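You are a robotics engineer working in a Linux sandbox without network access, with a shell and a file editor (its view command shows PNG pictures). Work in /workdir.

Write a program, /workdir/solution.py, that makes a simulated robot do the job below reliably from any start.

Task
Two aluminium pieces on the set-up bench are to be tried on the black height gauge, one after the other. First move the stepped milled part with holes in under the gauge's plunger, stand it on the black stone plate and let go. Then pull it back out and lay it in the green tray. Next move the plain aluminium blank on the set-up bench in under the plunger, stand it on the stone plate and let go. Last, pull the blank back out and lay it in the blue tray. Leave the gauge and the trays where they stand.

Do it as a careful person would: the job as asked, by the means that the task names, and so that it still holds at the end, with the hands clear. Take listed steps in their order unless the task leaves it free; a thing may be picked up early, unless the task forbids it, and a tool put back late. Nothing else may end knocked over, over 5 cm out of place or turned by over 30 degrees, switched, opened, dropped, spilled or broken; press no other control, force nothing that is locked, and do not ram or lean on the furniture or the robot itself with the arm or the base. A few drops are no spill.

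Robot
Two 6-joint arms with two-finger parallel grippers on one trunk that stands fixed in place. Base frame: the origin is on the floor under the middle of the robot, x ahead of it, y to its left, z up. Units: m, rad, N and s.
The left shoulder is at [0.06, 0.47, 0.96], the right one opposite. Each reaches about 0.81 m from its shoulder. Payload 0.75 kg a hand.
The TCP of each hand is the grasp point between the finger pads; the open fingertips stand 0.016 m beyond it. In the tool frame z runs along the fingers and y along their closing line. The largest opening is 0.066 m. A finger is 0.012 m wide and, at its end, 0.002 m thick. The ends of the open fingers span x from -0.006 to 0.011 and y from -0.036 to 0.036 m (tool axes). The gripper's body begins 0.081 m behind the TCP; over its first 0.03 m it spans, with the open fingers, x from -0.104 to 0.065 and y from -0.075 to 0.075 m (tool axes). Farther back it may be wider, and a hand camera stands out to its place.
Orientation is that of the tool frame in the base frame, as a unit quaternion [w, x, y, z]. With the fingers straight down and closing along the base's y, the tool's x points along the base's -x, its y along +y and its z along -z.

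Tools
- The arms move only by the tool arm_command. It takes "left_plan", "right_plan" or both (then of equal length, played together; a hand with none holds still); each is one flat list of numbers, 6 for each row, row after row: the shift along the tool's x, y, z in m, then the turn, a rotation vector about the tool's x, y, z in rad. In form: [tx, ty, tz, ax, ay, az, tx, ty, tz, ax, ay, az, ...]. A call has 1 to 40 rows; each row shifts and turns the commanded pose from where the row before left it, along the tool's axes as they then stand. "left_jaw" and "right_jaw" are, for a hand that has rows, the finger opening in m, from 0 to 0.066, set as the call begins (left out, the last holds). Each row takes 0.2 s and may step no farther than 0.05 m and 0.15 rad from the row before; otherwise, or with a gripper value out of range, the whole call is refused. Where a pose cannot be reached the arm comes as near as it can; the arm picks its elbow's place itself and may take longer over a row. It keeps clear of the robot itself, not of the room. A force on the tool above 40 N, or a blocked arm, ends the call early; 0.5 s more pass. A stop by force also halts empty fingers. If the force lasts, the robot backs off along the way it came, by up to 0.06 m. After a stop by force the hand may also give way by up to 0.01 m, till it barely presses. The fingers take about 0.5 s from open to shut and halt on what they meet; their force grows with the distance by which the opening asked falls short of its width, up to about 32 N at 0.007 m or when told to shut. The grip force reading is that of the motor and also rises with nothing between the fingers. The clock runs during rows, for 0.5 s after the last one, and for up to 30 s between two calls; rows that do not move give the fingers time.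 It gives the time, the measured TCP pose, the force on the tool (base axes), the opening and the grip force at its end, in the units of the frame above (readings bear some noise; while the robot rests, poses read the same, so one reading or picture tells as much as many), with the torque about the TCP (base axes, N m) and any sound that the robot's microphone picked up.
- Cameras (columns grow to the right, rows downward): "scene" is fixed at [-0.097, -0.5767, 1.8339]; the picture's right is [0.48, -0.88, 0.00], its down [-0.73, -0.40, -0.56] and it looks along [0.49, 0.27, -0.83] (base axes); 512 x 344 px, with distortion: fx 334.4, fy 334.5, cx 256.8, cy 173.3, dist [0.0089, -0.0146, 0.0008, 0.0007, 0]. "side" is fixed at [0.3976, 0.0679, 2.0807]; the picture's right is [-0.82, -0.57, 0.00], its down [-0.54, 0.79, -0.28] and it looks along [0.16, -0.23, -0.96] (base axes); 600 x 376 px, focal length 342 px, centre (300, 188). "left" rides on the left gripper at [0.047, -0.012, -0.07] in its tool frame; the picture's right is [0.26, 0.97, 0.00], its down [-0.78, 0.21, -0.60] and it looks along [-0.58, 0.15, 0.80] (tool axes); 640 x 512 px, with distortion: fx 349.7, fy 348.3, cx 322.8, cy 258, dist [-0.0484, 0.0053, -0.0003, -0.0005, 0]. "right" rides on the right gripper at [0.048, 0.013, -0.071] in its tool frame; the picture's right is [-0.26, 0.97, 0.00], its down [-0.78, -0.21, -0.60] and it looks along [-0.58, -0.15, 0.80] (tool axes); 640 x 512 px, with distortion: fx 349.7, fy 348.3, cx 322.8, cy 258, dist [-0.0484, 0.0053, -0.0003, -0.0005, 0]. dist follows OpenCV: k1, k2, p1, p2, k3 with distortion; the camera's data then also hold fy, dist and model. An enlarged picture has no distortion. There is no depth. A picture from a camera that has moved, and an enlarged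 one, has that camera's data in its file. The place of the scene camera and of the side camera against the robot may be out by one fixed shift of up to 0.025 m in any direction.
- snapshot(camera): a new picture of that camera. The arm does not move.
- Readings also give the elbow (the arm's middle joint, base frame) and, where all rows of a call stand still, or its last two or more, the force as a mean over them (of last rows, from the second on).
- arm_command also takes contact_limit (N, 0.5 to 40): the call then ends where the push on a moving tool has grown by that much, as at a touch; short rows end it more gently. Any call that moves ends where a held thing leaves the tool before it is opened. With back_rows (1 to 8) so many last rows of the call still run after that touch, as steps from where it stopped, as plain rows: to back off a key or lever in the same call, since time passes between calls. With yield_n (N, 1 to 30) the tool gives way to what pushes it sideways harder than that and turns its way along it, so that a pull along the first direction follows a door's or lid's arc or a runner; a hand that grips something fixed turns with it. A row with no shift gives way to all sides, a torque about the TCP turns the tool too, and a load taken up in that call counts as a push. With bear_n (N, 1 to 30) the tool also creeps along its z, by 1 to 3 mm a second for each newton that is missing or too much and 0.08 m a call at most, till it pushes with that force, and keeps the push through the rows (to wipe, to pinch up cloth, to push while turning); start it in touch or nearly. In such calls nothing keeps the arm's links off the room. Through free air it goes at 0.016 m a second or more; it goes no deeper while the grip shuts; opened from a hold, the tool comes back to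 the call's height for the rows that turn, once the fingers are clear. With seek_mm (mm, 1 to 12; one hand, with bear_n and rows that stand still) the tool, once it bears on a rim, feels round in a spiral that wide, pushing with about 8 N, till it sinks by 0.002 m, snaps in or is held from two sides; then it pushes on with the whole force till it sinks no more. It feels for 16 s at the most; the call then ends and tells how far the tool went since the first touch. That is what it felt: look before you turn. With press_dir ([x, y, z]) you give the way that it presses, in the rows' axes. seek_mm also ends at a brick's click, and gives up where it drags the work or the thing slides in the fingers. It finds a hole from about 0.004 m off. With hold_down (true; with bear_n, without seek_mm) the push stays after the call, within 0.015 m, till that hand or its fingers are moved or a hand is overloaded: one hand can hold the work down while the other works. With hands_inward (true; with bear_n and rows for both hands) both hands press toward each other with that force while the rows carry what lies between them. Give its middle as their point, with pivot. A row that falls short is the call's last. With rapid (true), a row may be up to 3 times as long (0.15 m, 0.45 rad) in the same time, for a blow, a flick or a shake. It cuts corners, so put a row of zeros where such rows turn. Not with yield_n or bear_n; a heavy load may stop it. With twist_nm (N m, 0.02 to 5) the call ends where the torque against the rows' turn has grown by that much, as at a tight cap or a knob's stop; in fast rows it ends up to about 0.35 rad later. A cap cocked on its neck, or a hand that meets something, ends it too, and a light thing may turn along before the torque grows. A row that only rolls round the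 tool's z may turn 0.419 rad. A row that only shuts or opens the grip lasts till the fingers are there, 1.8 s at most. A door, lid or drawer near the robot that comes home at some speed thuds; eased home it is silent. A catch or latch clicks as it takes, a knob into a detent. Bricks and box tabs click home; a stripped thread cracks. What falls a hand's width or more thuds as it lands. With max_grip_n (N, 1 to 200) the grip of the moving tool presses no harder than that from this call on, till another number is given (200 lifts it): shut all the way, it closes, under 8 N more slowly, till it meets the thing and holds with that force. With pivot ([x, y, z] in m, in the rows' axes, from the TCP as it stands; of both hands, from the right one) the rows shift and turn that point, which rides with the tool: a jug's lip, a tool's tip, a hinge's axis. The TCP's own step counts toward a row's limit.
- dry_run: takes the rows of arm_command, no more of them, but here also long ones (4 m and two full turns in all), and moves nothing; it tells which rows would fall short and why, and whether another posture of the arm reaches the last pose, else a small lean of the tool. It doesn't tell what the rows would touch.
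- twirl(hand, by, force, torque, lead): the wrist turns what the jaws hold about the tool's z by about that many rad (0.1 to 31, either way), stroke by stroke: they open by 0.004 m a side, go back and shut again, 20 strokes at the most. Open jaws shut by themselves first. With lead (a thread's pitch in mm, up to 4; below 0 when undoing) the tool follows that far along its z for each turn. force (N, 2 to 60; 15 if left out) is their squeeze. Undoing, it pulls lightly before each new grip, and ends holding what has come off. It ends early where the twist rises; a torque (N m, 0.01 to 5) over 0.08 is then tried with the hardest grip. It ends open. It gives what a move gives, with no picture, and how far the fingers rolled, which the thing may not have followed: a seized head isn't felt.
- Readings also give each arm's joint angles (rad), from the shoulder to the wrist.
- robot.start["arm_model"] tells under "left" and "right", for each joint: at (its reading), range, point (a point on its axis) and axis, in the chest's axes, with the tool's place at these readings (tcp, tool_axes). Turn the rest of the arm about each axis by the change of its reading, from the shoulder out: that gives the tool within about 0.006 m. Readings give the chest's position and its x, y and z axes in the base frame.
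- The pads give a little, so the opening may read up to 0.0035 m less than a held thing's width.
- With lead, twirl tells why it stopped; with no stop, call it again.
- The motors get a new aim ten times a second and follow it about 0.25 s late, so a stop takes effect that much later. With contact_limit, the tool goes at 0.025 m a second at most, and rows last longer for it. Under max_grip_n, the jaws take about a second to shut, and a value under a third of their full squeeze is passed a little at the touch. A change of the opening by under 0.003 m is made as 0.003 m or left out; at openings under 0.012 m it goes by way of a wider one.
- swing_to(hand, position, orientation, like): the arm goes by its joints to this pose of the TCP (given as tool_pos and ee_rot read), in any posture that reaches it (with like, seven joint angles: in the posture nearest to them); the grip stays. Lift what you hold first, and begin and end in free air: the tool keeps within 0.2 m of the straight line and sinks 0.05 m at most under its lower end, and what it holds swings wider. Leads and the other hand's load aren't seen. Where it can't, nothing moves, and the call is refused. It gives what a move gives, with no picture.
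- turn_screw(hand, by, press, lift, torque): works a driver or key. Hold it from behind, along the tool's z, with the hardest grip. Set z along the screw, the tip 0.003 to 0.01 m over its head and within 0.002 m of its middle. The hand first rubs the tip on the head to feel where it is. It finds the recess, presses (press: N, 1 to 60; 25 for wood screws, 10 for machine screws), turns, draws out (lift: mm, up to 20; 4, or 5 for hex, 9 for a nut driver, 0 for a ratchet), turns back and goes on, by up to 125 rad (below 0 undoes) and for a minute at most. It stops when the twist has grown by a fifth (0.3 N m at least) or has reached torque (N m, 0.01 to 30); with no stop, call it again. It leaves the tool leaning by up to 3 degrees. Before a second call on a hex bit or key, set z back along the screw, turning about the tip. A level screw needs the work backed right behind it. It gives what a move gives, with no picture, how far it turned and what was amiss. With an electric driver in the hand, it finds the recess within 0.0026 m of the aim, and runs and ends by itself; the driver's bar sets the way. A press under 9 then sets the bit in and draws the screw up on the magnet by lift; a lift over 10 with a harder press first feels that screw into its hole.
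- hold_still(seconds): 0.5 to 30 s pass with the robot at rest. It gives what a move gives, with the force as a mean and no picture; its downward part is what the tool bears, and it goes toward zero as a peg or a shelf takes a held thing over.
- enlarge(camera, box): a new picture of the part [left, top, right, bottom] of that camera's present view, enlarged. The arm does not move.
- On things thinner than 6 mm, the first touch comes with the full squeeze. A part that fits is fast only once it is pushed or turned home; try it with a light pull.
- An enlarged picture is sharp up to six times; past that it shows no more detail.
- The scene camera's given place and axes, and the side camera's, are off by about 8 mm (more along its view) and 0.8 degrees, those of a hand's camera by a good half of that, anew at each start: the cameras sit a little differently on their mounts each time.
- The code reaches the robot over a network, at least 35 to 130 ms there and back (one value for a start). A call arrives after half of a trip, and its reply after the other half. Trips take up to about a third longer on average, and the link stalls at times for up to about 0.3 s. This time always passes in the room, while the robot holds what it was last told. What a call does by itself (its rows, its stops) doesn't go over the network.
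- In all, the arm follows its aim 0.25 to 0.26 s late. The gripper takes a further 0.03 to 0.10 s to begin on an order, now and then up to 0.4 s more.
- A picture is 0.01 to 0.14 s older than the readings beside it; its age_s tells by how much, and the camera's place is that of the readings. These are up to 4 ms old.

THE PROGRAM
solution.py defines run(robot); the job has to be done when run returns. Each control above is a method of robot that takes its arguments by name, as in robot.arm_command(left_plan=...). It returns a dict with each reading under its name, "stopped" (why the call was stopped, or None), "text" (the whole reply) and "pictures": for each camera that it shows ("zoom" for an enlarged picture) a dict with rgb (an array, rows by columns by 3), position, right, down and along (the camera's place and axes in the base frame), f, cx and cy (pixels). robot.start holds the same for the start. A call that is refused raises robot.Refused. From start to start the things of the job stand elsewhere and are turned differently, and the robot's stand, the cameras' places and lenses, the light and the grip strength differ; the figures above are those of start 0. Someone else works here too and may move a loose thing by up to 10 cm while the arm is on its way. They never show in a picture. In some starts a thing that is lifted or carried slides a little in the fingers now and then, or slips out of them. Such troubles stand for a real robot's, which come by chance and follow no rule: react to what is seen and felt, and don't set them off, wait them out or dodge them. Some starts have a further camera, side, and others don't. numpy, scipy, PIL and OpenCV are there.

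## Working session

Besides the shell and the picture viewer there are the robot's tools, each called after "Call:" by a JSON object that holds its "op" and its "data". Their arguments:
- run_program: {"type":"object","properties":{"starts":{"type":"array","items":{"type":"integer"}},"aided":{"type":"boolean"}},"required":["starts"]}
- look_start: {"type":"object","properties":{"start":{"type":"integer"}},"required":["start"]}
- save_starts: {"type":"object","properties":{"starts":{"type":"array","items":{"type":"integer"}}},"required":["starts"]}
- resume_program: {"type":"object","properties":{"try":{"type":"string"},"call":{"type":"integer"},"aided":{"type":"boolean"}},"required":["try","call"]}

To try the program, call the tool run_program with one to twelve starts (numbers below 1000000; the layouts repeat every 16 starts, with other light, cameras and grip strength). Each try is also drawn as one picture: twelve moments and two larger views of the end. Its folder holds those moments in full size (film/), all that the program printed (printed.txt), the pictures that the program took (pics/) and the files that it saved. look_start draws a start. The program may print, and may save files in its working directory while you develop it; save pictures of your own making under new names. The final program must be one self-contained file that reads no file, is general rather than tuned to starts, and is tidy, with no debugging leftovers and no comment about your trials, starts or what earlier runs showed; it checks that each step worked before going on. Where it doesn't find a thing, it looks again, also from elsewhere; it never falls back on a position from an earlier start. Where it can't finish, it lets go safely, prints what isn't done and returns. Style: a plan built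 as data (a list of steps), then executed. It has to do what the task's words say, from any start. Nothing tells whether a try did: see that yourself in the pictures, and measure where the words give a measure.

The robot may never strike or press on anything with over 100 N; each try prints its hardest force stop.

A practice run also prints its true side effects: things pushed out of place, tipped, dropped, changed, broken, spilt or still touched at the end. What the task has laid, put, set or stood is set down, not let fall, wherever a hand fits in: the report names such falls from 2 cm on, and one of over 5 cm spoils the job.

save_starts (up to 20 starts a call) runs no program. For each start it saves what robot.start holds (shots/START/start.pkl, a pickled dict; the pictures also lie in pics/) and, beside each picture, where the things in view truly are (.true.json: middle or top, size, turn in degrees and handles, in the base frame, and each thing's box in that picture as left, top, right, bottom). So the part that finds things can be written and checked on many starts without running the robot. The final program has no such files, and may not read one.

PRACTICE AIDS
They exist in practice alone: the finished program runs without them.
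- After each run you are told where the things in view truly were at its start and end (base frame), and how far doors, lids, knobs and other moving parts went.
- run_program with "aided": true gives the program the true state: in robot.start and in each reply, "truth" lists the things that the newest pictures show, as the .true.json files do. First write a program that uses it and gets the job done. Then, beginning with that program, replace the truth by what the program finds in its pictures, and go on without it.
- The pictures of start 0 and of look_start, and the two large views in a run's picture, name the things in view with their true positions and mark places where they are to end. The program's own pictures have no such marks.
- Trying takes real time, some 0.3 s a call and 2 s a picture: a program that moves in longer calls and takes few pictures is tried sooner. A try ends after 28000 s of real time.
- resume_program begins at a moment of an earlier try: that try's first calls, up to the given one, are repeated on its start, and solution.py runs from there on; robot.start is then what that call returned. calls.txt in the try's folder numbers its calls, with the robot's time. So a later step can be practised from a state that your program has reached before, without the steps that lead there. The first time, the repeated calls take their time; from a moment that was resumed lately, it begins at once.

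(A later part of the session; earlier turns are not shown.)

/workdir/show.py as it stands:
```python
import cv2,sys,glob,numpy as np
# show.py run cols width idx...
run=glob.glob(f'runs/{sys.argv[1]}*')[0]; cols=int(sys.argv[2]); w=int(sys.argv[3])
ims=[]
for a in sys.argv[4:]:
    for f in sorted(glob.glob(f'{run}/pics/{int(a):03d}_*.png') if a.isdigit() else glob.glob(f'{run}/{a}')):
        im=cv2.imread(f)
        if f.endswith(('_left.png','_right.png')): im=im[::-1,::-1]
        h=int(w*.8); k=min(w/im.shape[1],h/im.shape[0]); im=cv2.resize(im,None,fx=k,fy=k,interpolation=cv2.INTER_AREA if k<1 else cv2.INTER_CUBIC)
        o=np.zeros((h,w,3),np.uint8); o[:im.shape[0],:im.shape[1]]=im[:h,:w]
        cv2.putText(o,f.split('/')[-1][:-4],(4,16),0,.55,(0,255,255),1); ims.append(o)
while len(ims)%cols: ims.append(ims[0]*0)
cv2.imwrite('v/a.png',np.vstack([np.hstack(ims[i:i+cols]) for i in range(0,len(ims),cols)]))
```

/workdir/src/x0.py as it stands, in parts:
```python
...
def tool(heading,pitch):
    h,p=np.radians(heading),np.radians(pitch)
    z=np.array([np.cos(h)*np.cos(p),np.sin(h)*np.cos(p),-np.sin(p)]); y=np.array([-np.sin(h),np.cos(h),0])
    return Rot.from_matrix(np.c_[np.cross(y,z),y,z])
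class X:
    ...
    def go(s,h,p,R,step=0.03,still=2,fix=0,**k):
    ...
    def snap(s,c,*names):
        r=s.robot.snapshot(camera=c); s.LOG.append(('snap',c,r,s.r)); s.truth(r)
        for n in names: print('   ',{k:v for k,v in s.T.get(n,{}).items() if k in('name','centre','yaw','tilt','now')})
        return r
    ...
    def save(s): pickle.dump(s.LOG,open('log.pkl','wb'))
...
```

Call:
{"op": "run_program", "data": {"starts": [3], "aided": true}}

```text
start 3: the program ran to its end; ended at 37 s after 28 calls; force stops 1, the hardest at 40 N; side effects: part is still touched; picture: runs/007_start3/film.png
truly, at the start (base frame, m): milled part middle [0.61, -0.241, 0.873], turned -180.0 degrees; gauge plate top [0.62, 0.034, 0.89], turned -90.0 degrees; green parts tray top [0.609, 0.348, 0.854], turned 175.0 degrees; aluminium blank middle [0.56, -0.432, 0.87], turned -95.0 degrees; blue blank tray top [0.64, -0.191, 0.854], turned -90.0 degrees; gauge plunger middle [0.62, 0.034, 1.081], slid to -0.0 (shut 0.0, open 0.07); gauge data button middle [0.62, 0.016, 1.044], slid to -0.0 (shut 0.0, open 0.002); blue blank tray middle [0.64, -0.191, 0.861], turned -90.0 degrees; height gauge middle [0.62, 0.069, 0.995], turned -90.0 degrees
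truly, at the end (base frame, m): milled part middle [0.612, 0.003, 0.909], turned 140.0 degrees; gauge plate top [0.62, 0.034, 0.89], turned -90.0 degrees; green parts tray top [0.609, 0.348, 0.854], turned 175.0 degrees; aluminium blank middle [0.56, -0.432, 0.87], turned -95.0 degrees; blue blank tray top [0.64, -0.191, 0.854], turned -90.0 degrees; height gauge middle [0.62, 0.069, 0.995], turned -90.0 degrees; gauge plunger middle [0.62, 0.034, 1.081], slid to -0.0 (shut 0.0, open 0.07); blue blank tray middle [0.64, -0.191, 0.861], turned -90.0 degrees; green parts tray middle [0.609, 0.348, 0.861], turned 175.0 degrees; chip brush middle [0.9, 0.284, 0.858], turned -176.0 degrees; bench vise right jaw middle [0.848, -0.37, 0.995], slid to 0.0 (shut 0.0, open 0.006)
truly, parts that move: gauge plunger slides from 0 (shut) to 70 (open) mm: -0 at the start, -0 to -0 on the way, -0 at the end; gauge data button slides from 0 (shut) to 2 (open) mm: -0 at the start, -0 to -0 on the way, -0 at the end; bench vise right jaw slides from 0 (shut) to 6 (open) mm: 0 at the start, 0 to 0 on the way, 0 at the end; bench vise left jaw slides from 0 (shut) to 6 (open) mm: 0 at the start, 0 to 0 on the way, 0 at the end; bench vise lever turns from -35 (shut) to 35 (open) degrees: 35 at the start, 35 to 35 on the way, 35 at the end
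0177  0.9517] err [-0.0031  0.0031  0.0057] [-0.  -0.1  0.2] None [4.2, 3.5, 4.8] gap 0.0276 33.3 []
right t 26.2 cmd [ 0.5781 -0.0228  0.9423] err [-0.0023  0.0025  0.0038] [-0.   0.1  0.3] None [-8.6, -3.9, -0.1] gap 0.0276 32.7 []
      at [ 0.5758 -0.0203  0.9461] want [ 0.575  -0.0196  0.948 ]
    {'name': 'milled part', 'centre': [0.588, -0.018, 0.937], 'yaw': 140.0, 'tilt': 2}
right t 28.5 cmd [ 0.5773 -0.0221  0.9162] err [-0.0008  0.0024  0.0042] [0.1 0.2 0.4] None [4.2, 2.1, 3.5] gap 0.0276 33.3 []
      at [ 0.5765 -0.0197  0.9204] want [ 0.575  -0.0196  0.92  ]
    {'name': 'milled part', 'centre': [0.588, -0.017, 0.912], 'yaw': 140.0, 'tilt': 2}
right t 30.2 cmd [ 0.5825 -0.016   0.9162] err [-0.0005 -0.001   0.002 ] [ 0.  -0.2  0.2] None [-19.2, -13.8, 2.8] gap 0.0276 32.7 []
    {'name': 'milled part', 'centre': [0.594, -0.014, 0.91], 'yaw': 140.0, 'tilt': 1}
    {'name': 'gauge plunger', 'centre': [0.62, 0.034, 1.081], 'now': -0.0}
right t 31.9 cmd [ 0.5876 -0.0098  0.9162] err [ 0.0011 -0.0022  0.0017] [-0.  -0.2 -0.1] None [-20.7, -15.0, 2.7] gap 0.0276 32.5 []
    {'name': 'milled part', 'centre': [0.601, -0.009, 0.91], 'yaw': 140.0, 'tilt': 1}
    {'name': 'gauge plunger', 'centre': [0.62, 0.034, 1.081], 'now': -0.0}
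right t 33.6 cmd [ 0.5927 -0.0037  0.9162] err [ 0.0009 -0.0024  0.0013] [-0.1 -0.3 -0. ] None [-22.4, -15.9, 1.8] gap 0.0276 32.9 []
    {'name': 'milled part', 'centre': [0.606, -0.003, 0.909], 'yaw': 140.0, 'tilt': 1}
    {'name': 'gauge plunger', 'centre': [0.62, 0.034, 1.081], 'now': -0.0}
right t 35.3 cmd [0.5979 0.0024 0.9162] err [ 0.0009 -0.0034  0.0015] [-0.  -0.2 -0.1] None [-23.6, -17.8, 0.1] gap 0.0276 32.9 []
    {'name': 'milled part', 'centre': [0.611, 0.002, 0.909], 'yaw': 140.0, 'tilt': 1}
    {'name': 'gauge plunger', 'centre': [0.62, 0.034, 1.081], 'now': -0.0}
right t 36.4 cmd [0.603  0.0085 0.9162] err [-0.003  -0.0086  0.001 ] [-0.5 -0.4  0.3] stopped in row 3 (right hand): the force on the tool passed its limit at 40 N (the readings are from after the stop); the commanded pose is now the measured one [14.1, 9.8, 4.6] gap 0.0276 33.4 [('stops so far', '1, the hardest at 40 N'), ('stopped in row 3 (right hand)', 'the force on the tool passed its limit at 40 N (the readings are from after the stop); the commanded pose is now the measured one')]
    {'name': 'milled part', 'centre': [0.612, 0.003, 0.909], 'yaw': 140.0, 'tilt': 0}
    {'name': 'gauge plunger', 'centre': [0.62, 0.034, 1.081], 'now': -0.0}
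```

```bash
cd /workdir
cat > kin.py <<'E'
import numpy as np
from scipy.spatial.transform import Rotation as Rot
L1=np.hypot(.3,.06); A1=np.arctan2(.06,.3); L2=.3; L3=.2
SH={'left':np.array([.06,.47,.96]),'right':np.array([.06,-.47,.96])}
def Rz(a): c,s=np.cos(a),np.sin(a); return np.array([[c,-s,0],[s,c,0],[0,0,1]])
def Ry(a): c,s=np.cos(a),np.sin(a); return np.array([[c,0,s],[0,1,0],[-s,0,c]])
def fk(h,q):
    B=Rz(q[0]); e=SH[h]+B@Ry(q[1]+A1)[:,2]*L1; F=B@Ry(q[1]+q[2]); w=e+F[:,2]*L2
    R=F@Rz(q[3])@Ry(q[4])@Rz(q[5]); return w+R[:,2]*L3,R
def ik(h,p,R,near):
    w=p-R[:,2]*L3-SH[h]; d=np.linalg.norm(w); a=np.arctan2(w[1],w[0]); el=np.arctan2(np.hypot(w[0],w[1]),w[2])
    bend=np.arccos(np.clip((d*d-L1**2-L2**2)/(2*L1*L2),-1,1)); up=el-np.arctan2(L2*np.sin(bend),L1+L2*np.cos(bend))
    M=(Rz(a)@Ry(up+bend)).T@R; best=None
    for s in(1,-1):
        q=np.array([a,up-A1,bend+A1,np.arctan2(s*M[1,2],s*M[0,2]),s*np.arccos(M[2,2]),np.arctan2(s*M[2,1],-s*M[2,0])])
        if best is None or np.abs(q-near).sum()<np.abs(best-near).sum(): best=q
    return best
def qmeas(r,h):
    q=np.array(r[h+'_joint angles'])[[0,1,3,4,5,6]]
    return q*(np.array([-1,1,1,-1,1,-1]) if h=='left' else 1)
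E
cat > an1.py <<'E'
from kin import *
import pickle,glob
np.set_printoptions(precision=1,suppress=True,linewidth=200)
for run in ['005','006','007']:
    L=pickle.load(open(glob.glob(f'runs/{run}*/log.pkl')[0],'rb')); prev={h:qmeas(L[0][1],h) for h in SH}
    for l in L:
        if l[0]!='go': continue
        _,h,p,R,r=l; q=qmeas(r,h); pf,Rf=fk(h,q); qc=ik(h,p,R,q); e=r[h+'_ee_rot']
        Rm=Rot.from_quat([e[1],e[2],e[3],e[0]]).as_matrix()
        print(run,h[0],'fkerr',(pf-r[h+'_tool_pos'])*1e3,'%.1f'%np.degrees(Rot.from_matrix(Rm@Rf.T).magnitude()),'dq',np.sign((q-prev[h]).round(2)).astype(int),'e',(qc-q)*1e3,'q',q[1:3],r[h+'_finger_gap']); prev[h]=q
E
python3 an1.py
```

```text
005 r fkerr [ 0.4  0.5 -1. ] 0.1 dq [-1 -1  1  1 -1 -1] e [ -7.9   8.7  17.6  81.8 -12.5 -87. ] q [0. 2.] 0.066
005 l fkerr [ 0.2 -0.5  0.2] 0.1 dq [ 1 -1  1  1 -1  1] e [-3.7 -0.8  3.9 15.4 -4.1 -7.3] q [0.2 1.2] 0.066
005 l fkerr [ 0.7 -0.2 -1.2] 0.2 dq [ 1  1 -1 -1  1  1] e [  0.4  10.8 -11.9   6.8  -3.7  -0.7] q [0.5 1. ] 0.066
005 l fkerr [ 0.4 -0.3 -0.3] 0.1 dq [ 1  1 -1 -1  1  1] e [  1.5  -2.7  11.1   6.6 -13.    0.4] q [0.7 0.6] 0.066
005 l fkerr [ 0.2 -0.7 -1. ] 0.2 dq [ 1  0  1  0 -1  1] e [-5.5 -2.7  5.1  6.6 -6.  -4.6] q [0.7 0.6] 0.0235
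005 l fkerr [ 0.5  0.2 -0.4] 0.1 dq [ 0  1 -1 -1  1  1] e [-6.5 -5.6  2.4  4.5 -4.1 -2.2] q [0.8 0.4] 0.0235
005 l fkerr [ 0.5  0.  -0.9] 0.2 dq [ 0  1 -1 -1  1  1] e [ -6.5  19.5 -74.6  -5.1  60.5  14.9] q [0.8 0.3] 0.0237
005 l fkerr [ 0.4 -0.1  0.9] 0.1 dq [ 0  0  0 -1  1  1] e [ -6.5  18.5 -76.6   7.9  50.5   2.9] q [0.8 0.3] 0.0655
005 l fkerr [ 0.4 -0.1 -0.9] 0.2 dq [-1 -1  1  1 -1 -1] e [ -1.7 -16.8 -42.5  -6.4  20.6   9.1] q [0.3 1.1] 0.0655
006 l fkerr [ 0.5 -0.3 -0.2] 0.1 dq [ 1 -1  1  1 -1  1] e [  0.5   9.4  13.   27.  -10.6 -20.8] q [0.2 1.8] 0.066
006 r fkerr [ 0.8 -0.3 -0.1] 0.1 dq [-1  1  1  1 -1 -1] e [ -2.6   6.2   8.7   2.2 -11.8  -8. ] q [0.2 1.6] 0.066
006 r fkerr [ 0.3  0.2 -0.2] 0.1 dq [-1  1 -1  1  1 -1] e [ -1.8   6.1 -10.9  -1.9   0.6  -2.6] q [0.8 1. ] 0.066
006 r fkerr [0.4 0.2 0.1] 0.2 dq [ 0  1  1  1 -1 -1] e [-1.8 14.7 -7.  -1.4 -3.   2.9] q [0.8 1. ] 0.066
006 r fkerr [ 0.2  0.5 -0.6] 0.1 dq [ 1  1  1  1 -1 -1] e [ 0.6  2.3  6.1 -1.2 -3.8 -1.5] q [0.9 1. ] 0.066
006 r fkerr [ 0.4  0.1 -0.5] 0.2 dq [0 0 0 0 0 0] e [ 0.6  2.3  6.1 -4.2 -3.8  1.5] q [0.9 1. ] 0.0276
006 r fkerr [ 0.5 -0.2 -0.4] 0.1 dq [ 0 -1 -1 -1  1  1] e [  0.6 -58.7   7.    2.2  -3.3  -0.1] q [0.9 1. ] 0.0276
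006 r fkerr [ 0.8 -0.   0. ] 0.1 dq [ 1 -1  1 -1 -1  1] e [ 57.5  -5.5  -3.5  35.5 -12.8  16.4] q [0.7 1.3] 0.0276
006 r fkerr [ 0.2  1.  -0.9] 0.0 dq [ 0  1  1  1 -1 -1] e [53.5  5.3  8.4 31.3 -4.3  7.8] q [0.7 1.3] 0.0276
006 r fkerr [0.6 0.3 0.4] 0.1 dq [ 0  1  0 -1  0  1] e [ 58.7  25.4 -38.1 -15.5  10.8  61.2] q [0.7 1.3] 0.0274
007 l fkerr [ 0.5 -0.3 -0.2] 0.1 dq [ 1 -1  1  1 -1  1] e [  0.5   9.4  13.   27.  -10.6 -20.8] q [0.2 1.8] 0.066
007 r fkerr [ 0.8 -0.3 -0.1] 0.1 dq [-1  1  1  1 -1 -1] e [ -2.6   6.2   8.7   2.2 -11.8  -8. ] q [0.2 1.6] 0.066
007 r fkerr [ 0.4  0.3 -0.1] 0.1 dq [-1  1 -1  1  1 -1] e [ -1.3   9.7 -15.4  -1.8   6.1  -2.3] q [0.8 1. ] 0.066
007 r fkerr [ 0.3  0.3 -0.3] 0.0 dq [ 0  1  1  1 -1 -1] e [ -1.3  18.  -13.3  -4.2   2.4   3.8] q [0.8 1.1] 0.066
007 r fkerr [ 0.1  0.2 -0.7] 0.2 dq [ 1  1  1  1 -1 -1] e [ 1.5  4.4  0.6 -1.9 -2.9 -0.9] q [0.9 1.1] 0.066
007 r fkerr [ 0.5 -0.  -0.2] 0.0 dq [0 0 0 0 0 0] e [ 1.5  4.4  0.6 -4.9 -0.9 -0.9] q [0.9 1.1] 0.0276
007 r fkerr [0.3 0.4 0. ] 0.2 dq [ 0 -1 -1 -1  1  1] e [  0.6 -50.9  -2.   -0.9   2.3   1.2] q [0.8 1. ] 0.0276
007 r fkerr [0.2 0.4 0.1] 0.1 dq [ 0 -1 -1  0  0  1] e [  0.4 -46.   -9.3   2.7   0.9   2.2] q [0.8 1. ] 0.0276
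007 r fkerr [ 0.4  0.3 -1.1] 0.2 dq [ 1 -1  1 -1 -1  1] e [  0.9  -2.3  -1.7   8.2 -14.6  -5.6] q [0.7 1.1] 0.0276
007 r fkerr [ 0.3  0.2 -0.5] 0.1 dq [ 0  1  1  1 -1 -1] e [ -7.2   5.7   8.2  26.8 -11.3 -29.3] q [0.7 1.2] 0.0276
007 r fkerr [ 0.3  0.4 -0.6] 0.1 dq [-1  1  1  1  0 -1] e [ -5.1   2.    8.8  17.8 -11.4 -17.8] q [0.7 1.2] 0.0276
007 r fkerr [ 0.2  0.2 -0.6] 0.2 dq [ 0  1  1  1 -1 -1] e [ -1.3  -0.7  15.8  12.7 -19.9 -13.2] q [0.7 1.2] 0.0276
007 r fkerr [ 0.5  0.2 -0.2] 0.1 dq [ 0  1 -1 -1  0  1] e [ 1.8  4.6 -3.5 -9.4 -0.8 13.4] q [0.8 1.2] 0.0276
007 r fkerr [0.7 0.2 0.4] 0.1 dq [ 0  1 -1 -1  1  1] e [ 3.8  3.3 -0.8 -2.   0.5  6.7] q [0.8 1.1] 0.0276
007 r fkerr [-0.2  0.6 -0.3] 0.1 dq [ 0  1 -1 -1  1  1] e [ 2.7  4.6 -6.5 -6.7  3.1 12.9] q [0.8 1.1] 0.0276
007 r fkerr [ 0.7  0.1 -0.8] 0.1 dq [ 0  1 -1 -1  1  1] e [ 5.6  5.  -7.4 -7.7  1.3 12.7] q [0.8 1. ] 0.0276
007 r fkerr [ 0.3  0.2 -1.3] 0.2 dq [ 0  1 -1 -1  1  0] e [  8.3  32.  -59.7 -34.6  17.7  54.4] q [0.9 1. ] 0.0276
```

```bash
cd /workdir; cat >> src/x0.py <<'E'
    def swing(s,h,p,R):
        q=R.as_quat(); r=s.robot.swing_to(hand=h,position=[float(v) for v in p],orientation=[float(v) for v in (q[3],q[0],q[1],q[2])])
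        s.cmd[h]=(np.array(p,float),R); s.r=r; s.LOG.append(('go',h,np.array(p,float),R.as_matrix(),r)); print('swing',r['text'][:300].replace('\n',' | '))
E
(cat kin.py src/x0.py; cat <<'E'
def run(robot):
    x=X(robot); go=x.go; T=x.T
    rng=np.random.default_rng(1)
    for h,sg in(('right',1),('left',-1)):
        q=qmeas(x.r,h); q[0]=0.0; p,R=fk(h,q); go(h,p,Rot.from_matrix(R))
    for h,sg in(('right',1),('left',-1)):
        c=np.array([0.58,-0.25*sg,1.02]); x.swing(h,c,tool(20*sg,45))
        import io,contextlib
        with contextlib.redirect_stdout(io.StringIO()):
          for i in range(40):
            p,R=x.cmd[h]; sc=[0.05,0.02,0.01,0.005][i%4]
            p2=np.clip(p+rng.normal(size=3)*sc,c-[.1,.08,.05],c+[.08,.06,.06])
            R2=tool(20*sg+rng.normal()*12,45+rng.normal()*6) if i%4==0 else R
            go(h,p2,R2,step=[0.03,0.01][(i//4)%2],still=[0,2][(i//8)%2])
            if i%8==0: x.snap(h)
        d=np.array([np.cos(.35),sg*np.sin(.35),0])
        for r in(0.70,0.72,0.74,0.755,0.765,0.77,0.775,0.76,0.72,0.772,0.70):
            go(h,SH[h]+d*r+[0,0,-0.01],tool(np.degrees(.35)*sg,30),step=0.01)
        go(h,[0.45,-0.4*sg,1.08],tool(0,60))
    x.save()
E
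) > solution.py
```

```text
(no output)
```

Call:
{"op": "run_program", "data": {"starts": [7], "aided": true}}

```text
start 7: the program ran to its end; ended at 152 s after 118 calls; force stops 7, the hardest at 40 N; side effects: gauge was pushed out of place; picture: runs/008_start7/film.png
truly, at the start (base frame, m): milled part middle [0.628, -0.15, 0.873], turned 180.0 degrees; gauge plate top [0.638, 0.125, 0.89], turned -90.0 degrees; green parts tray top [0.658, 0.42, 0.854], turned -90.0 degrees; aluminium blank middle [0.675, -0.326, 0.87], turned 21.0 degrees; blue blank tray top [0.658, -0.1, 0.854], turned -90.0 degrees; start button middle [0.025, -0.598, 1.105], slid to -0.0 (shut 0.0, open 0.004); gauge plunger middle [0.638, 0.125, 1.081], slid to -0.0 (shut 0.0, open 0.07); gauge data button middle [0.638, 0.107, 1.044], slid to -0.0 (shut 0.0, open 0.002); main switch middle [0.008, -0.591, 1.285], turned to 45.0 degrees (shut -45.0, open 45.0); height gauge middle [0.638, 0.16, 0.995], turned -90.0 degrees; emergency stop button middle [-0.045, -0.578, 1.02], slid to 0.0 (shut 0.0, open 0.008)
truly, at the end (base frame, m): milled part middle [0.628, -0.15, 0.873], turned 180.0 degrees; gauge plate top [0.734, 0.145, 0.89], turned -128.0 degrees; green parts tray top [0.663, 0.428, 0.854], turned -88.0 degrees; aluminium blank middle [0.675, -0.326, 0.87], turned 21.0 degrees; blue blank tray top [0.658, -0.1, 0.854], turned -90.0 degrees; green parts tray middle [0.663, 0.428, 0.861], turned -88.0 degrees; gauge plunger middle [0.734, 0.145, 1.081], slid to -0.0 (shut 0.0, open 0.07); height gauge middle [0.755, 0.173, 0.995], turned -128.0 degrees; blue blank tray middle [0.658, -0.1, 0.861], turned -90.0 degrees
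truly, parts that move: start button slides from 0 (shut) to 4 (open) mm: -0 at the start, -0 to -0 on the way, -0 at the end; gauge plunger slides from 0 (shut) to 70 (open) mm: -0 at the start, -0 to -0 on the way, -0 at the end; gauge data button slides from 0 (shut) to 2 (open) mm: -0 at the start, -0 to -0 on the way, -0 at the end; main switch turns from -45 (shut) to 45 (open) degrees: 45 at the start, 45 to 45 on the way, 45 at the end; emergency stop button slides from 0 (shut) to 8 (open) mm: 0 at the start, 0 to 0 on the way, 0 at the end; bench vise right jaw slides from 0 (shut) to 6 (open) mm: 0 at the start, 0 to 0 on the way, 0 at the end; bench vise left jaw slides from 0 (shut) to 6 (open) mm: 0 at the start, 0 to 0 on the way, 0 at the end; bench vise lever turns from -35 (shut) to 35 (open) degrees: 35 at the start, 35 to 35 on the way, 35 at the end
the measured one')]
left t 141.2 cmd [0.7833 0.206  0.95  ] err [-0.035  -0.0069  0.0197] [-1.  -0.2 -1.1] stopped in row 3 (left hand): the force on the tool passed its limit at 40 N (the readings are from after the stop); the commanded pose is now the measured one [26.1, -10.3, 1.6] gap 0.0649 0.0 [('stops so far', '4, the hardest at 40 N'), ('stopped in row 3 (left hand)', 'the force on the tool passed its limit at 40 N (the readings are from after the stop); the commanded pose is now the measured one')]
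left t 142.3 cmd [0.788  0.2043 0.95  ] err [-0.0346 -0.0067  0.0206] [-1.1  0.1 -1.1] stopped in row 3 (left hand): the force on the tool passed its limit at 40 N (the readings are from after the stop); the commanded pose is now the measured one [28.0, -11.3, 1.8] gap 0.0649 0.0 [('stops so far', '5, the hardest at 40 N'), ('stopped in row 3 (left hand)', 'the force on the tool passed its limit at 40 N (the readings are from after the stop); the commanded pose is now the measured one')]
left t 143.4 cmd [0.7739 0.2094 0.95  ] err [-0.0168 -0.012   0.0241] [-1.4 -0.2 -0.9] stopped in row 3 (left hand): the force on the tool passed its limit at 40 N (the readings are from after the stop); the commanded pose is now the measured one [28.5, -10.9, 1.9] gap 0.0647 0.2 [('stops so far', '6, the hardest at 40 N'), ('stopped in row 3 (left hand)', 'the force on the tool passed its limit at 40 N (the readings are from after the stop); the commanded pose is now the measured one')]
left t 145.4 cmd [0.7363 0.2231 0.95  ] err [-0.0019 -0.0019 -0.0125] [ 0.4  1.1 -0.1] None [29.8, -10.4, -3.0] gap 0.0649 0.0 [('stops so far', '6, the hardest at 40 N')]
left t 146.9 cmd [0.7852 0.2053 0.95  ] err [-0.0254  0.0107 -0.0093] [-0.1  1.5  0.6] stopped in row 5 (left hand): the force on the tool passed its limit at 40 N (the readings are from after the stop); the commanded pose is now the measured one [34.5, -11.2, -2.4] gap 0.0649 0.1 [('stops so far', '7, the hardest at 40 N'), ('stopped in row 5 (left hand)', 'the force on the tool passed its limit at 40 N (the readings are from after the stop); the commanded pose is now the measured one')]
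left t 148.9 cmd [0.7176 0.23   0.95  ] err [-0.0028  0.0008  0.0024] [-0.1 -0.5  0.2] None [21.3, -6.8, -3.1] gap 0.0649 0.1 [('stops so far', '7, the hardest at 40 N')]
left t 152.3 cmd [0.45 0.4  1.08] err [-0.0056  0.      0.0098] [-0.7 -2.2 -0.2] None [13.7, -4.7, 5.1] gap 0.0649 0.1 [('stops so far', '7, the hardest at 40 N')]
```

```bash
cd /workdir; grep -E "^right|^swing" runs/008*/printed.txt | cut -c1-230 | head -16; cat > an2.py <<'E'
from kin import *
import pickle,glob,sys
import matplotlib; matplotlib.use('Agg'); import matplotlib.pyplot as plt
np.set_printoptions(precision=1,suppress=True,linewidth=200)
L=pickle.load(open(glob.glob(f'runs/{sys.argv[1]}*/log.pkl')[0],'rb')); prev={h:qmeas(L[0][1],h) for h in SH}; D={h:[] for h in SH}
for l in L:
    if l[0]!='go': continue
    _,h,p,R,r=l; q=qmeas(r,h); qc=ik(h,p,R,q); D[h].append(np.r_[q-prev[h],qc-q,q]); prev[h]=q
fig,ax=plt.subplots(2,6,figsize=(18,6))
for i,h in enumerate(SH):
    A=np.array(D[h])[2:42]
    for j in range(6): ax[i,j].scatter(np.arcsinh(A[:,j]*200),A[:,6+j]*1e3,c=(np.arange(40)//8)%2,cmap='bwr',s=12); ax[i,j].grid(); ax[i,j].set_title(f'{h} {j}')
plt.tight_layout(); plt.savefig('v/a.png',dpi=80)
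print(np.array(D['right'])[42:,6:12]*1e3)
E
python3 an2.py 008
```

```text
right t 2.8 cmd [ 0.4264 -0.47    1.0877] err [-0.      0.0022  0.0003] [-0.6 -0.  -0.1] None [-16.2, -0.5, -10.6] gap 0.0659 0.0 []
swing t: 8.7 | left_tool_pos: [0.4804, 0.4714, 1.0721] | left_ee_rot: [-0.01, -0.498, 0.867, -0.004] | left_wrist_force: [-9.8, -0.9, -4.5] | left_ft_torque: [0.13, -0.15, 0.0] | left_finger_gap: 0.0659 | left_gripper_force: 0.0 |
right t 60.1 cmd [ 0.7176 -0.23    0.95  ] err [-0.0042  0.0007 -0.0102] [-0.4  1.2 -0.1] None [-17.1, -4.9, 2.3] gap 0.0659 0.1 []
right t 61.5 cmd [ 0.7363 -0.2231  0.95  ] err [-0.0034  0.0002 -0.0109] [-0.3  0.9 -0. ] None [-26.4, -8.1, -0.8] gap 0.0659 0.0 []
right t 63.1 cmd [ 0.7551 -0.2163  0.95  ] err [-0.003  -0.0001 -0.0118] [-0.4  1.1 -0.1] None [-29.6, -9.0, 0.7] gap 0.0659 0.0 []
right t 64.5 cmd [ 0.7692 -0.2111  0.95  ] err [-0.0019 -0.0002 -0.0131] [-0.4  1.1 -0.1] None [-33.9, -11.7, -0.6] gap 0.0659 0.0 []
right t 65.7 cmd [ 0.7786 -0.2077  0.95  ] err [-0.0024 -0.0004 -0.0129] [-0.4  1.1 -0.1] None [-35.8, -12.5, -0.9] gap 0.0659 0.0 []
right t 66.9 cmd [ 0.7833 -0.206   0.95  ] err [-0.0002  0.0004 -0.007 ] [-0.1  0.3 -0.1] None [3.2, 1.9, 5.0] gap 0.0659 0.1 []
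right t 68.0 cmd [ 0.788  -0.2043  0.95  ] err [-0.0036 -0.001  -0.0139] [-0.4  1.1 -0.2] None [-9.6, -3.5, 2.4] gap 0.0659 0.0 []
right t 69.4 cmd [ 0.7739 -0.2094  0.95  ] err [-0.0054 -0.0017 -0.044 ] [-1.3  3.3 -0.1] None [-7.7, -4.3, -7.0] gap 0.0659 0.1 []
right t 71.4 cmd [ 0.7363 -0.2231  0.95  ] err [-0.0047 -0.0014 -0.0418] [-1.3  3.2 -0.1] None [30.0, 11.1, -4.1] gap 0.0659 0.1 []
right t 73.6 cmd [ 0.7852 -0.2053  0.95  ] err [-0.0022 -0.0005 -0.0047] [-0.1  0.  -0.1] None [3.0, 1.5, 4.5] gap 0.0659 0.1 []
right t 76.2 cmd [ 0.7176 -0.23    0.95  ] err [-0.004  -0.0016 -0.0386] [-1.2  2.9  0. ] None [25.8, 8.9, -4.0] gap 0.0659 0.1 []
right t 79.5 cmd [ 0.45 -0.4   1.08] err [ 0.0028  0.0012 -0.0131] [-0.1  1.6 -0.4] None [15.5, 4.4, 3.0] gap 0.0659 0.1 []
swing t: 81.6 | left_tool_pos: [0.5806, 0.2519, 1.0173] | left_ee_rot: [0.373, 0.158, 0.912, -0.066] | left_wrist_force: [4.1, -0.3, 6.5] | left_ft_torque: [0.05, 0.35, 0.08] | left_finger_gap: 0.0659 | left_gripper_force: 0.0 | lTraceback (most recent call last):
  File "/workdir/an2.py", line 3, in <module>
    import matplotlib; matplotlib.use('Agg'); import matplotlib.pyplot as plt
    ^^^^^^^^^^^^^^^^^
ModuleNotFoundError: No module named 'matplotlib'
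```

```bash
cd /workdir; cat > an2.py <<'E'
from kin import *
import pickle,glob,sys
np.set_printoptions(precision=0,suppress=True,linewidth=200)
L=pickle.load(open(glob.glob(f'runs/{sys.argv[1]}*/log.pkl')[0],'rb')); prev={h:qmeas(L[0][1],h) for h in SH}; D={h:[] for h in SH}
for l in L:
    if l[0]!='go': continue
    _,h,p,R,r=l; q=qmeas(r,h); qc=ik(h,p,R,q); D[h].append(np.r_[q-prev[h],qc-q,q]); prev[h]=q
A=np.array(D['right'])
for a in A[1:]: print(' '.join('%5.0f'%v for v in a[:6]*1e3),' | ',' '.join('%4.0f'%v for v in a[6:12]*1e3),' | %.2f %.2f'%(a[13],a[14]))
E
python3 an2.py 008
```

```text
  405   203   154   -86 -1168   838  |     2   -5    3    2   -7    3  | 0.26 1.57
  130   183  -362  -271   365   474  |     5   -2  -19   -7    9   10  | 0.44 1.20
  -20    10   -56    21    38   -38  |    -4   -5  -14    2    1   -4  | 0.45 1.15
   -1    19   -33     4    14    -5  |    -1   -5  -13    0   -0   -3  | 0.47 1.11
   -7     4    -3     5     0    -9  |    -4   -6  -11    1   -5   -4  | 0.47 1.11
   35   -93   274   -24  -347   -63  |     2  -54   13   -3  -18   -6  | 0.38 1.39
    7   -13    43   -25   -31    21  |     1  -53    6    1   -7   -0  | 0.37 1.43
   -9     8     7   -22   -61    21  |    -5   -3    3    3   -9   -1  | 0.38 1.44
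    3     0    46   -27   -16    33  |     2  -30    6    1   -9    1  | 0.38 1.48
   35    30  -304   -14   358    75  |     3   -6  -14   -8    1    9  | 0.41 1.18
  -38   152  -249    63    71   -94  |    -4   -8  -11   -4   -2    0  | 0.56 0.93
  -26   -14    82     7   -38    -9  |    -1  -54    7   -5  -10    2  | 0.54 1.01
  -11   -14    36     2   -23    -3  |    -1  -52    2   -3   -9    0  | 0.53 1.05
 -164  -100   150   396   -91  -557  |    -1  -50    4    2   -5   -2  | 0.43 1.20
   28   -21     4   -28     9    37  |     3  -49    4   -2    2    6  | 0.41 1.20
  -14    -1     2    16     0   -19  |    -2  -48    1    1    2   -1  | 0.41 1.20
    5    -2    22    -9   -14     8  |     4  -49    2   -1   -3    6  | 0.41 1.23
   -1   117   -33   -84   -98   122  |    -2   -6  -13   -7  -11   11  | 0.52 1.19
  -41     2    77    34   -83   -48  |     2  -20    3   -5  -13    7  | 0.52 1.27
   -7     0     7    10    -6   -14  |     0  -27    0   -3   -4    5  | 0.52 1.28
  -15     0     9    19     0   -27  |    -1  -37    4   -2   -7    4  | 0.52 1.28
  -89     1    19   369    16  -535  |    -3   -8    6   12   -1  -11  | 0.53 1.30
  -14     0     8    19     2   -25  |    -3  -13    7    9   -1  -10  | 0.53 1.31
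   -9     0     0     2    17    -5  |    -3  -27    3    7    1   -7  | 0.53 1.31
  -16     0    13    24    -1   -35  |    -4  -23    5    9   -9  -10  | 0.53 1.32
  105     6   -23  -305   -34   445  |     3   -7  -13   -8   -1   11  | 0.53 1.30
   33    14   -37   -41    20    58  |     4   -7  -18   -9    5   14  | 0.55 1.26
    0     0   -15     0    26     1  |    -1  -21  -15   -5    5    7  | 0.55 1.25
    4   -13    56    -3   -19     6  |     1  -48   -4   -8   -2    9  | 0.53 1.31
   31  -195   383   300  -224  -386  |    -0  -47    6    6   -8   -7  | 0.34 1.69
   38    12   -96  -103    39   127  |     3   -3  -12    1   -3    1  | 0.35 1.59
  -19   -19    21    23    28   -31  |    -3  -46    1    2    3   -4  | 0.33 1.61
   -7    -9     6     9     5   -14  |    -3  -44    1    4   -1   -4  | 0.32 1.62
  156    -2    17  -596   -77   784  |     3  -30   -7  -16   -1    7  | 0.32 1.64
  -46    -7    -3   102    12  -138  |    -4  -42  -22    4    9   -7  | 0.31 1.63
  -50     9    -2    75   -56   -96  |    -2   -1   -8   -5   -4    1  | 0.32 1.63
   17    32   -21   -44    -3    52  |     5   -2  -18  -13    2   13  | 0.35 1.61
  169   -42   129  -476    85   637  |     5  -45    4  -13    4   16  | 0.31 1.74
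  -24     0   -12    57     2   -75  |    -2  -40  -12   -5    3    5  | 0.31 1.73
  -16    -9    16     2   -14    -5  |    -1  -45    5  -12   -6    9  | 0.30 1.74
    2    -9    22   -25    -9    23  |     4  -45    4  -13   -4   17  | 0.29 1.77
 -215   431  -574   610  -207  -793  |    -4   -5  -13   24   -4  -26  | 0.72 1.19
   -1    81  -148    14    63   -16  |    -3   -7  -14   10    2  -10  | 0.81 1.04
   -2    94  -175     3    82    -3  |    -1   -6  -18    7    5   -7  | 0.90 0.87
    0    94  -180     2    85    -2  |    -1  -10  -14    5    5   -5  | 0.99 0.69
    0    79  -151     0    75     0  |    -1   -4  -29    5   11   -5  | 1.07 0.54
    0    75  -161     0    72     0  |    -1  -11   -2    5    5   -5  | 1.15 0.38
    0    73  -134    -2    75     2  |    -1    5  -46    7   19   -7  | 1.22 0.24
    0  -164   405    -2  -199    -2  |    -1  -34  -47    9   18   -5  | 1.06 0.65
    0  -210   403    -1  -197     4  |    -1  -48  -21   10    9   -9  | 0.85 1.05
    0   292  -664     3   314    -2  |    -1   49 -115    7   64   -7  | 1.14 0.39
    0  -370   805    -7  -379     5  |    -1  -49  -13   14    5  -12  | 0.77 1.19
 -114  -941   628  -122   822   274  |    -0  -29   -5   -2    7   -7  | -0.17 1.82
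```

```bash
cd /workdir; cat >> kin.py <<'E'
def jac(h,q):
    p,R=fk(h,q); J=np.zeros((6,6))
    for j in range(6):
        d=np.zeros(6); d[j]=1e-5; p2,R2=fk(h,q+d); J[:3,j]=(p2-p)/1e-5; J[3:,j]=Rot.from_matrix(R2@R.T).as_rotvec()/1e-5
    return J
E
cat > an3.py <<'E'
from kin import *
import pickle,glob,sys
np.set_printoptions(precision=2,suppress=True,linewidth=200)
L=pickle.load(open(glob.glob(f'runs/{sys.argv[1]}*/log.pkl')[0],'rb')); D={h:[] for h in SH}
for l in L:
    if l[0]!='go': continue
    _,h,p,R,r=l; q=qmeas(r,h); qc=ik(h,p,R,q); J=jac(h,q); W=np.r_[r[h+'_wrist_force'],r[h+'_ft_torque']]
    D[h].append(np.r_[(qc-q)*1e3,J.T@W,q,np.linalg.svd(J)[1][-1],W])
for h in SH:
  A=np.array(D[h])[1:42]
  for j in range(6):
    c=np.polyfit(A[:,j],A[:,6+j],1); print(h,j,c*[1e3,1],np.std(np.polyval(c,A[:,j])-A[:,6+j]).round(2),'tau range',np.percentile(A[:,6+j],[5,95]))
A=np.array(D['right'])
for a in A[np.r_[2:12,42:53]]: print(a[1:3].round(0),a[7:9],'q3 %.2f smin %.3f'%(a[14],a[18]),a[19:22])
E
python3 an3.py 008
```

```text
left 0 [-71.39   0.14] 0.77 tau range [-1.42  1.31]
left 1 [-2.85  0.98] 1.89 tau range [-2.7   4.24]
left 2 [-151.83   -1.49] 3.36 tau range [-5.14  5.69]
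left 3 [-0.    0.01] 0.21 tau range [-0.4   0.31]
left 4 [12.21 -0.16] 2.11 tau range [-3.03  3.2 ]
left 5 [-0.01 -0.  ] 0.08 tau range [-0.1   0.12]
right 0 [-54.51  -0.  ] 0.89 tau range [-1.33  1.39]
right 1 [-16.33  -0.13] 1.91 tau range [-3.38  2.57]
right 2 [-460.1    -2.25] 2.04 tau range [-5.92  6.38]
right 3 [10.7   0.06] 0.2 tau range [-0.29  0.39]
right 4 [193.65   0.  ] 2.75 tau range [-4.15  4.24]
right 5 [ 1.86 -0.  ] 0.04 tau range [-0.06  0.05]
[ -2. -19.] [1.79 6.01] q3 1.20 smin 0.114 [-17.6 -12.5  -5.9]
[ -5. -14.] [2.01 6.38] q3 1.15 smin 0.109 [-20.1 -11.6  -7. ]
[ -5. -13.] [2.2  6.47] q3 1.11 smin 0.105 [-20.7 -11.3  -7.4]
[ -6. -11.] [1.02 5.02] q3 1.11 smin 0.105 [-17.5  -9.5  -4.1]
[-54.  13.] [ 1.   -4.61] q3 1.39 smin 0.124 [19.5 11.4  1.1]
[-53.   6.] [ 0.57 -5.06] q3 1.43 smin 0.124 [20.1 11.   1.7]
[-3.  3.] [-3.63 -3.08] q3 1.44 smin 0.117 [1.6 1.8 6.9]
[-30.   6.] [-0.9  -3.78] q3 1.48 smin 0.116 [11.5  6.4  3. ]
[ -6. -14.] [1.39 5.86] q3 1.18 smin 0.110 [-18.1 -13.4  -6.9]
[ -8. -11.] [2.54 6.71] q3 0.93 smin 0.085 [-23.5 -14.   -9.2]
[ -5. -13.] [-0.8   3.04] q3 1.19 smin 0.065 [-17.1  -4.9   2.3]
[ -7. -14.] [0.78 5.12] q3 1.04 smin 0.086 [-26.4  -8.1  -0.8]
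[ -6. -18.] [-0.19  4.32] q3 0.87 smin 0.080 [-29.6  -9.    0.7]
[-10. -14.] [0.86 4.76] q3 0.69 smin 0.060 [-33.9 -11.7  -0.6]
[ -4. -29.] [1.23 4.41] q3 0.54 smin 0.041 [-35.8 -12.5  -0.9]
[-11.  -2.] [-4.07 -2.83] q3 0.38 smin 0.022 [3.2 1.9 5. ]
[  5. -46.] [-1.96 -0.75] q3 0.24 smin 0.006 [-9.6 -3.5  2.4]
[-34. -47.] [5.42 4.22] q3 0.65 smin 0.055 [-7.7 -4.3 -7. ]
[-48. -21.] [ 1.72 -4.29] q3 1.05 smin 0.085 [30.  11.1 -4.1]
[  49. -115.] [-3.85 -2.75] q3 0.39 smin 0.023 [3.  1.5 4.5]
[-49. -13.] [ 1.82 -3.94] q3 1.19 smin 0.063 [25.8  8.9 -4. ]
```

```bash
cd /workdir; cat > an4.py <<'E'
from kin import *
import pickle,glob,sys
from scipy.optimize import least_squares
np.set_printoptions(precision=2,suppress=True,linewidth=200)
D=[]
for run in sys.argv[1:]:
  L=pickle.load(open(glob.glob(f'runs/{run}*/log.pkl')[0],'rb')); prev={h:qmeas(L[0][1],h) for h in SH}
  for l in L:
    if l[0]!='go': continue
    _,h,p,R,r=l; q=qmeas(r,h); dq=q-prev[h]; prev[h]=q
    if h=='right' and abs(dq[1:3]).min()>.03 and q[2]>.5 and r[h+'_finger_gap']>.06: D.append((jac(h,q),np.tanh(dq/0.01),np.r_[r[h+'_wrist_force'],r[h+'_ft_torque']],q))
def pred(x,J,s,mode):
    if mode==0: Jv=J[:3]; return np.linalg.solve(Jv@Jv.T+x[6]**2*np.eye(3),Jv@(x[:6]*s))
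    if mode==1: Jv=J[:3,:3]; return np.linalg.solve(Jv@Jv.T+x[6]**2*np.eye(3),Jv@(x[:3]*s[:3]))
    Js=J*np.r_[1,1,1,x[7],x[7],x[7]][:,None]; return np.linalg.solve(Js@Js.T+x[6]**2*np.eye(6),Js@(x[:6]*s))[:3]
for mode in(0,1,2):
    o=least_squares(lambda x:np.concatenate([pred(x,J,s,mode)-W[:3] for J,s,W,q in D]),[-1,-3,-3,0,0,0,.03,1],loss='soft_l1')
    print(mode,len(D),o.x,np.median(np.abs(o.fun)),np.std(o.fun))
    if mode==0:
        for J,s,W,q in D[-12:]: print(s[1:3],q[2].round(2),W[:3],pred(o.x,J,s,mode))
E
python3 an4.py 008 004 007
```

```text
Traceback (most recent call last):
  File "/workdir/an4.py", line 10, in <module>
    _,h,p,R,r=l; q=qmeas(r,h); dq=q-prev[h]; prev[h]=q
    ^^^^^^^^^
ValueError: not enough values to unpack (expected 5, got 2)
```

```bash
cd /workdir; python3 an4.py 008 007 006
```

```text
0 24 [-1.68 -2.43 -6.08 -6.08  0.42 -6.7   0.07  1.  ] 2.3345301250214736 5.711843338094425
[ 1. -1.] 0.69 [-33.9 -11.7  -0.6] [-28.96 -10.77   2.39]
[ 1. -1.] 0.54 [-35.8 -12.5  -0.9] [-27.9  -10.19   1.93]
[-1.  1.] 0.65 [-7.7 -4.3 -7. ] [28.59 10.62 -3.56]
[-1.  1.] 1.05 [30.  11.1 -4.1] [28.07 10.31 -4.51]
[-1.  1.] 1.19 [25.8  8.9 -4. ] [27.12 10.2  -4.66]
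[-1.  1.] 1.82 [15.5  4.4  3. ] [12.04 11.09  1.6 ]
[1. 1.] 1.6 [-1.5  0.9  5.5] [6.78 3.23 6.64]
[ 1. -1.] 1.01 [-27.   -0.5  -2.7] [-19.64  -6.01  -0.83]
[1. 1.] 1.06 [6.1 0.1 6. ] [6.95 0.26 4.  ]
[1. 1.] 1.6 [-1.5  0.9  5.5] [6.78 3.23 6.64]
[ 1. -1.] 0.96 [-28.1  -0.5  -2.9] [-19.3   -5.84  -1.01]
[1. 1.] 1.02 [2.2 0.3 5.1] [7.26 0.48 4.09]
1 24 [-0.88 -3.05 -3.05  0.    0.    0.    0.05  1.  ] 2.14786257188718 6.129582967452391
2 24 [-0.38 -3.11 -2.15 -0.27 -0.34  0.09  0.04  0.87] 0.963975756714873 5.4801754683893575
```

```bash
cd /workdir
python3 - <<'E'
import pickle,numpy as np,cv2
from scipy.spatial.transform import Rotation as Rot
np.set_printoptions(precision=4,suppress=True,linewidth=200)
ims={'left':[],'right':[]}
for s in range(16):
    d=pickle.load(open(f'shots/{s}/start.pkl','rb'))
    for h in('right','left'):
        p=d['pictures'][h]; q=d[h+'_ee_rot']; R=Rot.from_quat([q[1],q[2],q[3],q[0]]).as_matrix()
        if h=='right' or s<3: print(s,h,R.T@(p['position']-d[h+'_tool_pos']),R.T@p['along'],R.T@p['right'],p['f'],p['cx'],p['cy'],p['dist'][:2],p['rgb'].shape)
        ims[h].append(p['rgb'][::-1,::-1,::-1])
cv2.imwrite('v/a.png',np.vstack([np.hstack([cv2.resize(ims[h][i],(480,384)) for i in (1,2,5,7)]) for h in ims]))
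E
```

```text
0 right [ 0.047   0.0123 -0.0719] [-0.5767 -0.1539  0.8023] [-0.2563  0.9666  0.0011] 349.7 322.8 258.0 [-0.0484  0.0053] (512, 640, 3)
0 left [ 0.0473 -0.013  -0.0692] [-0.5767  0.1514  0.8029] [0.256  0.9667 0.0016] 349.7 322.8 258.0 [-0.0484  0.0053] (512, 640, 3)
1 right [ 0.0486  0.0126 -0.0714] [-0.5761 -0.1523  0.803 ] [-0.256   0.9667 -0.0003] 349.7 322.8 258.0 [-0.0484  0.0053] (512, 640, 3)
1 left [ 0.0487 -0.0126 -0.0705] [-0.5774  0.1527  0.8021] [ 0.2548  0.967  -0.0007] 349.7 322.8 258.0 [-0.0484  0.0053] (512, 640, 3)
2 right [ 0.0474  0.0132 -0.0719] [-0.575  -0.1529  0.8037] [-0.2565  0.9666  0.0005] 349.7 322.8 258.0 [-0.0484  0.0053] (512, 640, 3)
2 left [ 0.0474 -0.0127 -0.0703] [-0.5762  0.1533  0.8027] [ 0.257   0.9665 -0.0001] 349.7 322.8 258.0 [-0.0484  0.0053] (512, 640, 3)
3 right [ 0.0488  0.0125 -0.0716] [-0.5769 -0.1537  0.8022] [-0.2566  0.9665  0.0007] 349.7 322.8 258.0 [-0.0484  0.0053] (512, 640, 3)
4 right [ 0.0489  0.0124 -0.0716] [-0.577  -0.1525  0.8024] [-0.2542  0.9671  0.001 ] 349.7 322.8 258.0 [-0.0484  0.0053] (512, 640, 3)
5 right [ 0.0485  0.0128 -0.0715] [-0.5765 -0.1525  0.8027] [-0.2551  0.9669  0.0004] 349.7 322.8 258.0 [-0.0484  0.0053] (512, 640, 3)
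6 right [ 0.0477  0.0122 -0.0713] [-0.5752 -0.1525  0.8036] [-0.2559  0.9667  0.0004] 349.7 322.8 258.0 [-0.0484  0.0053] (512, 640, 3)
7 right [ 0.0486  0.0121 -0.0712] [-0.5781 -0.152   0.8016] [-0.2565  0.9665 -0.0017] 349.7 322.8 258.0 [-0.0484  0.0053] (512, 640, 3)
8 right [ 0.0479  0.0135 -0.0717] [-0.5774 -0.1513  0.8023] [-0.2559  0.9668 -0.0018] 349.7 322.8 258.0 [-0.0484  0.0053] (512, 640, 3)
9 right [ 0.0477  0.0121 -0.0716] [-0.577  -0.1524  0.8024] [-0.2552  0.9668  0.0001] 349.7 322.8 258.0 [-0.0484  0.0053] (512, 640, 3)
10 right [ 0.0486  0.0124 -0.0719] [-0.5762 -0.153   0.8029] [-0.2555  0.9668  0.0009] 349.7 322.8 258.0 [-0.0484  0.0053] (512, 640, 3)
11 right [ 0.0484  0.0135 -0.0718] [-0.5757 -0.1518  0.8035] [-0.2571  0.9664 -0.0015] 349.7 322.8 258.0 [-0.0484  0.0053] (512, 640, 3)
12 right [ 0.0501  0.0139 -0.0703] [-0.5769 -0.1517  0.8027] [-0.2544  0.9671 -0.    ] 349.7 322.8 258.0 [-0.0484  0.0053] (512, 640, 3)
13 right [ 0.0476  0.0133 -0.0715] [-0.5762 -0.1531  0.8028] [-0.2563  0.9666  0.0004] 349.7 322.8 258.0 [-0.0484  0.0053] (512, 640, 3)
14 right [ 0.0485  0.013  -0.0716] [-0.5782 -0.152   0.8016] [-0.2545  0.9671 -0.0001] 349.7 322.8 258.0 [-0.0484  0.0053] (512, 640, 3)
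15 right [ 0.0488  0.0132 -0.0719] [-0.5752 -0.1532  0.8035] [-0.2578  0.9662 -0.0004] 349.7 322.8 258.0 [-0.0484  0.0053] (512, 640, 3)
```

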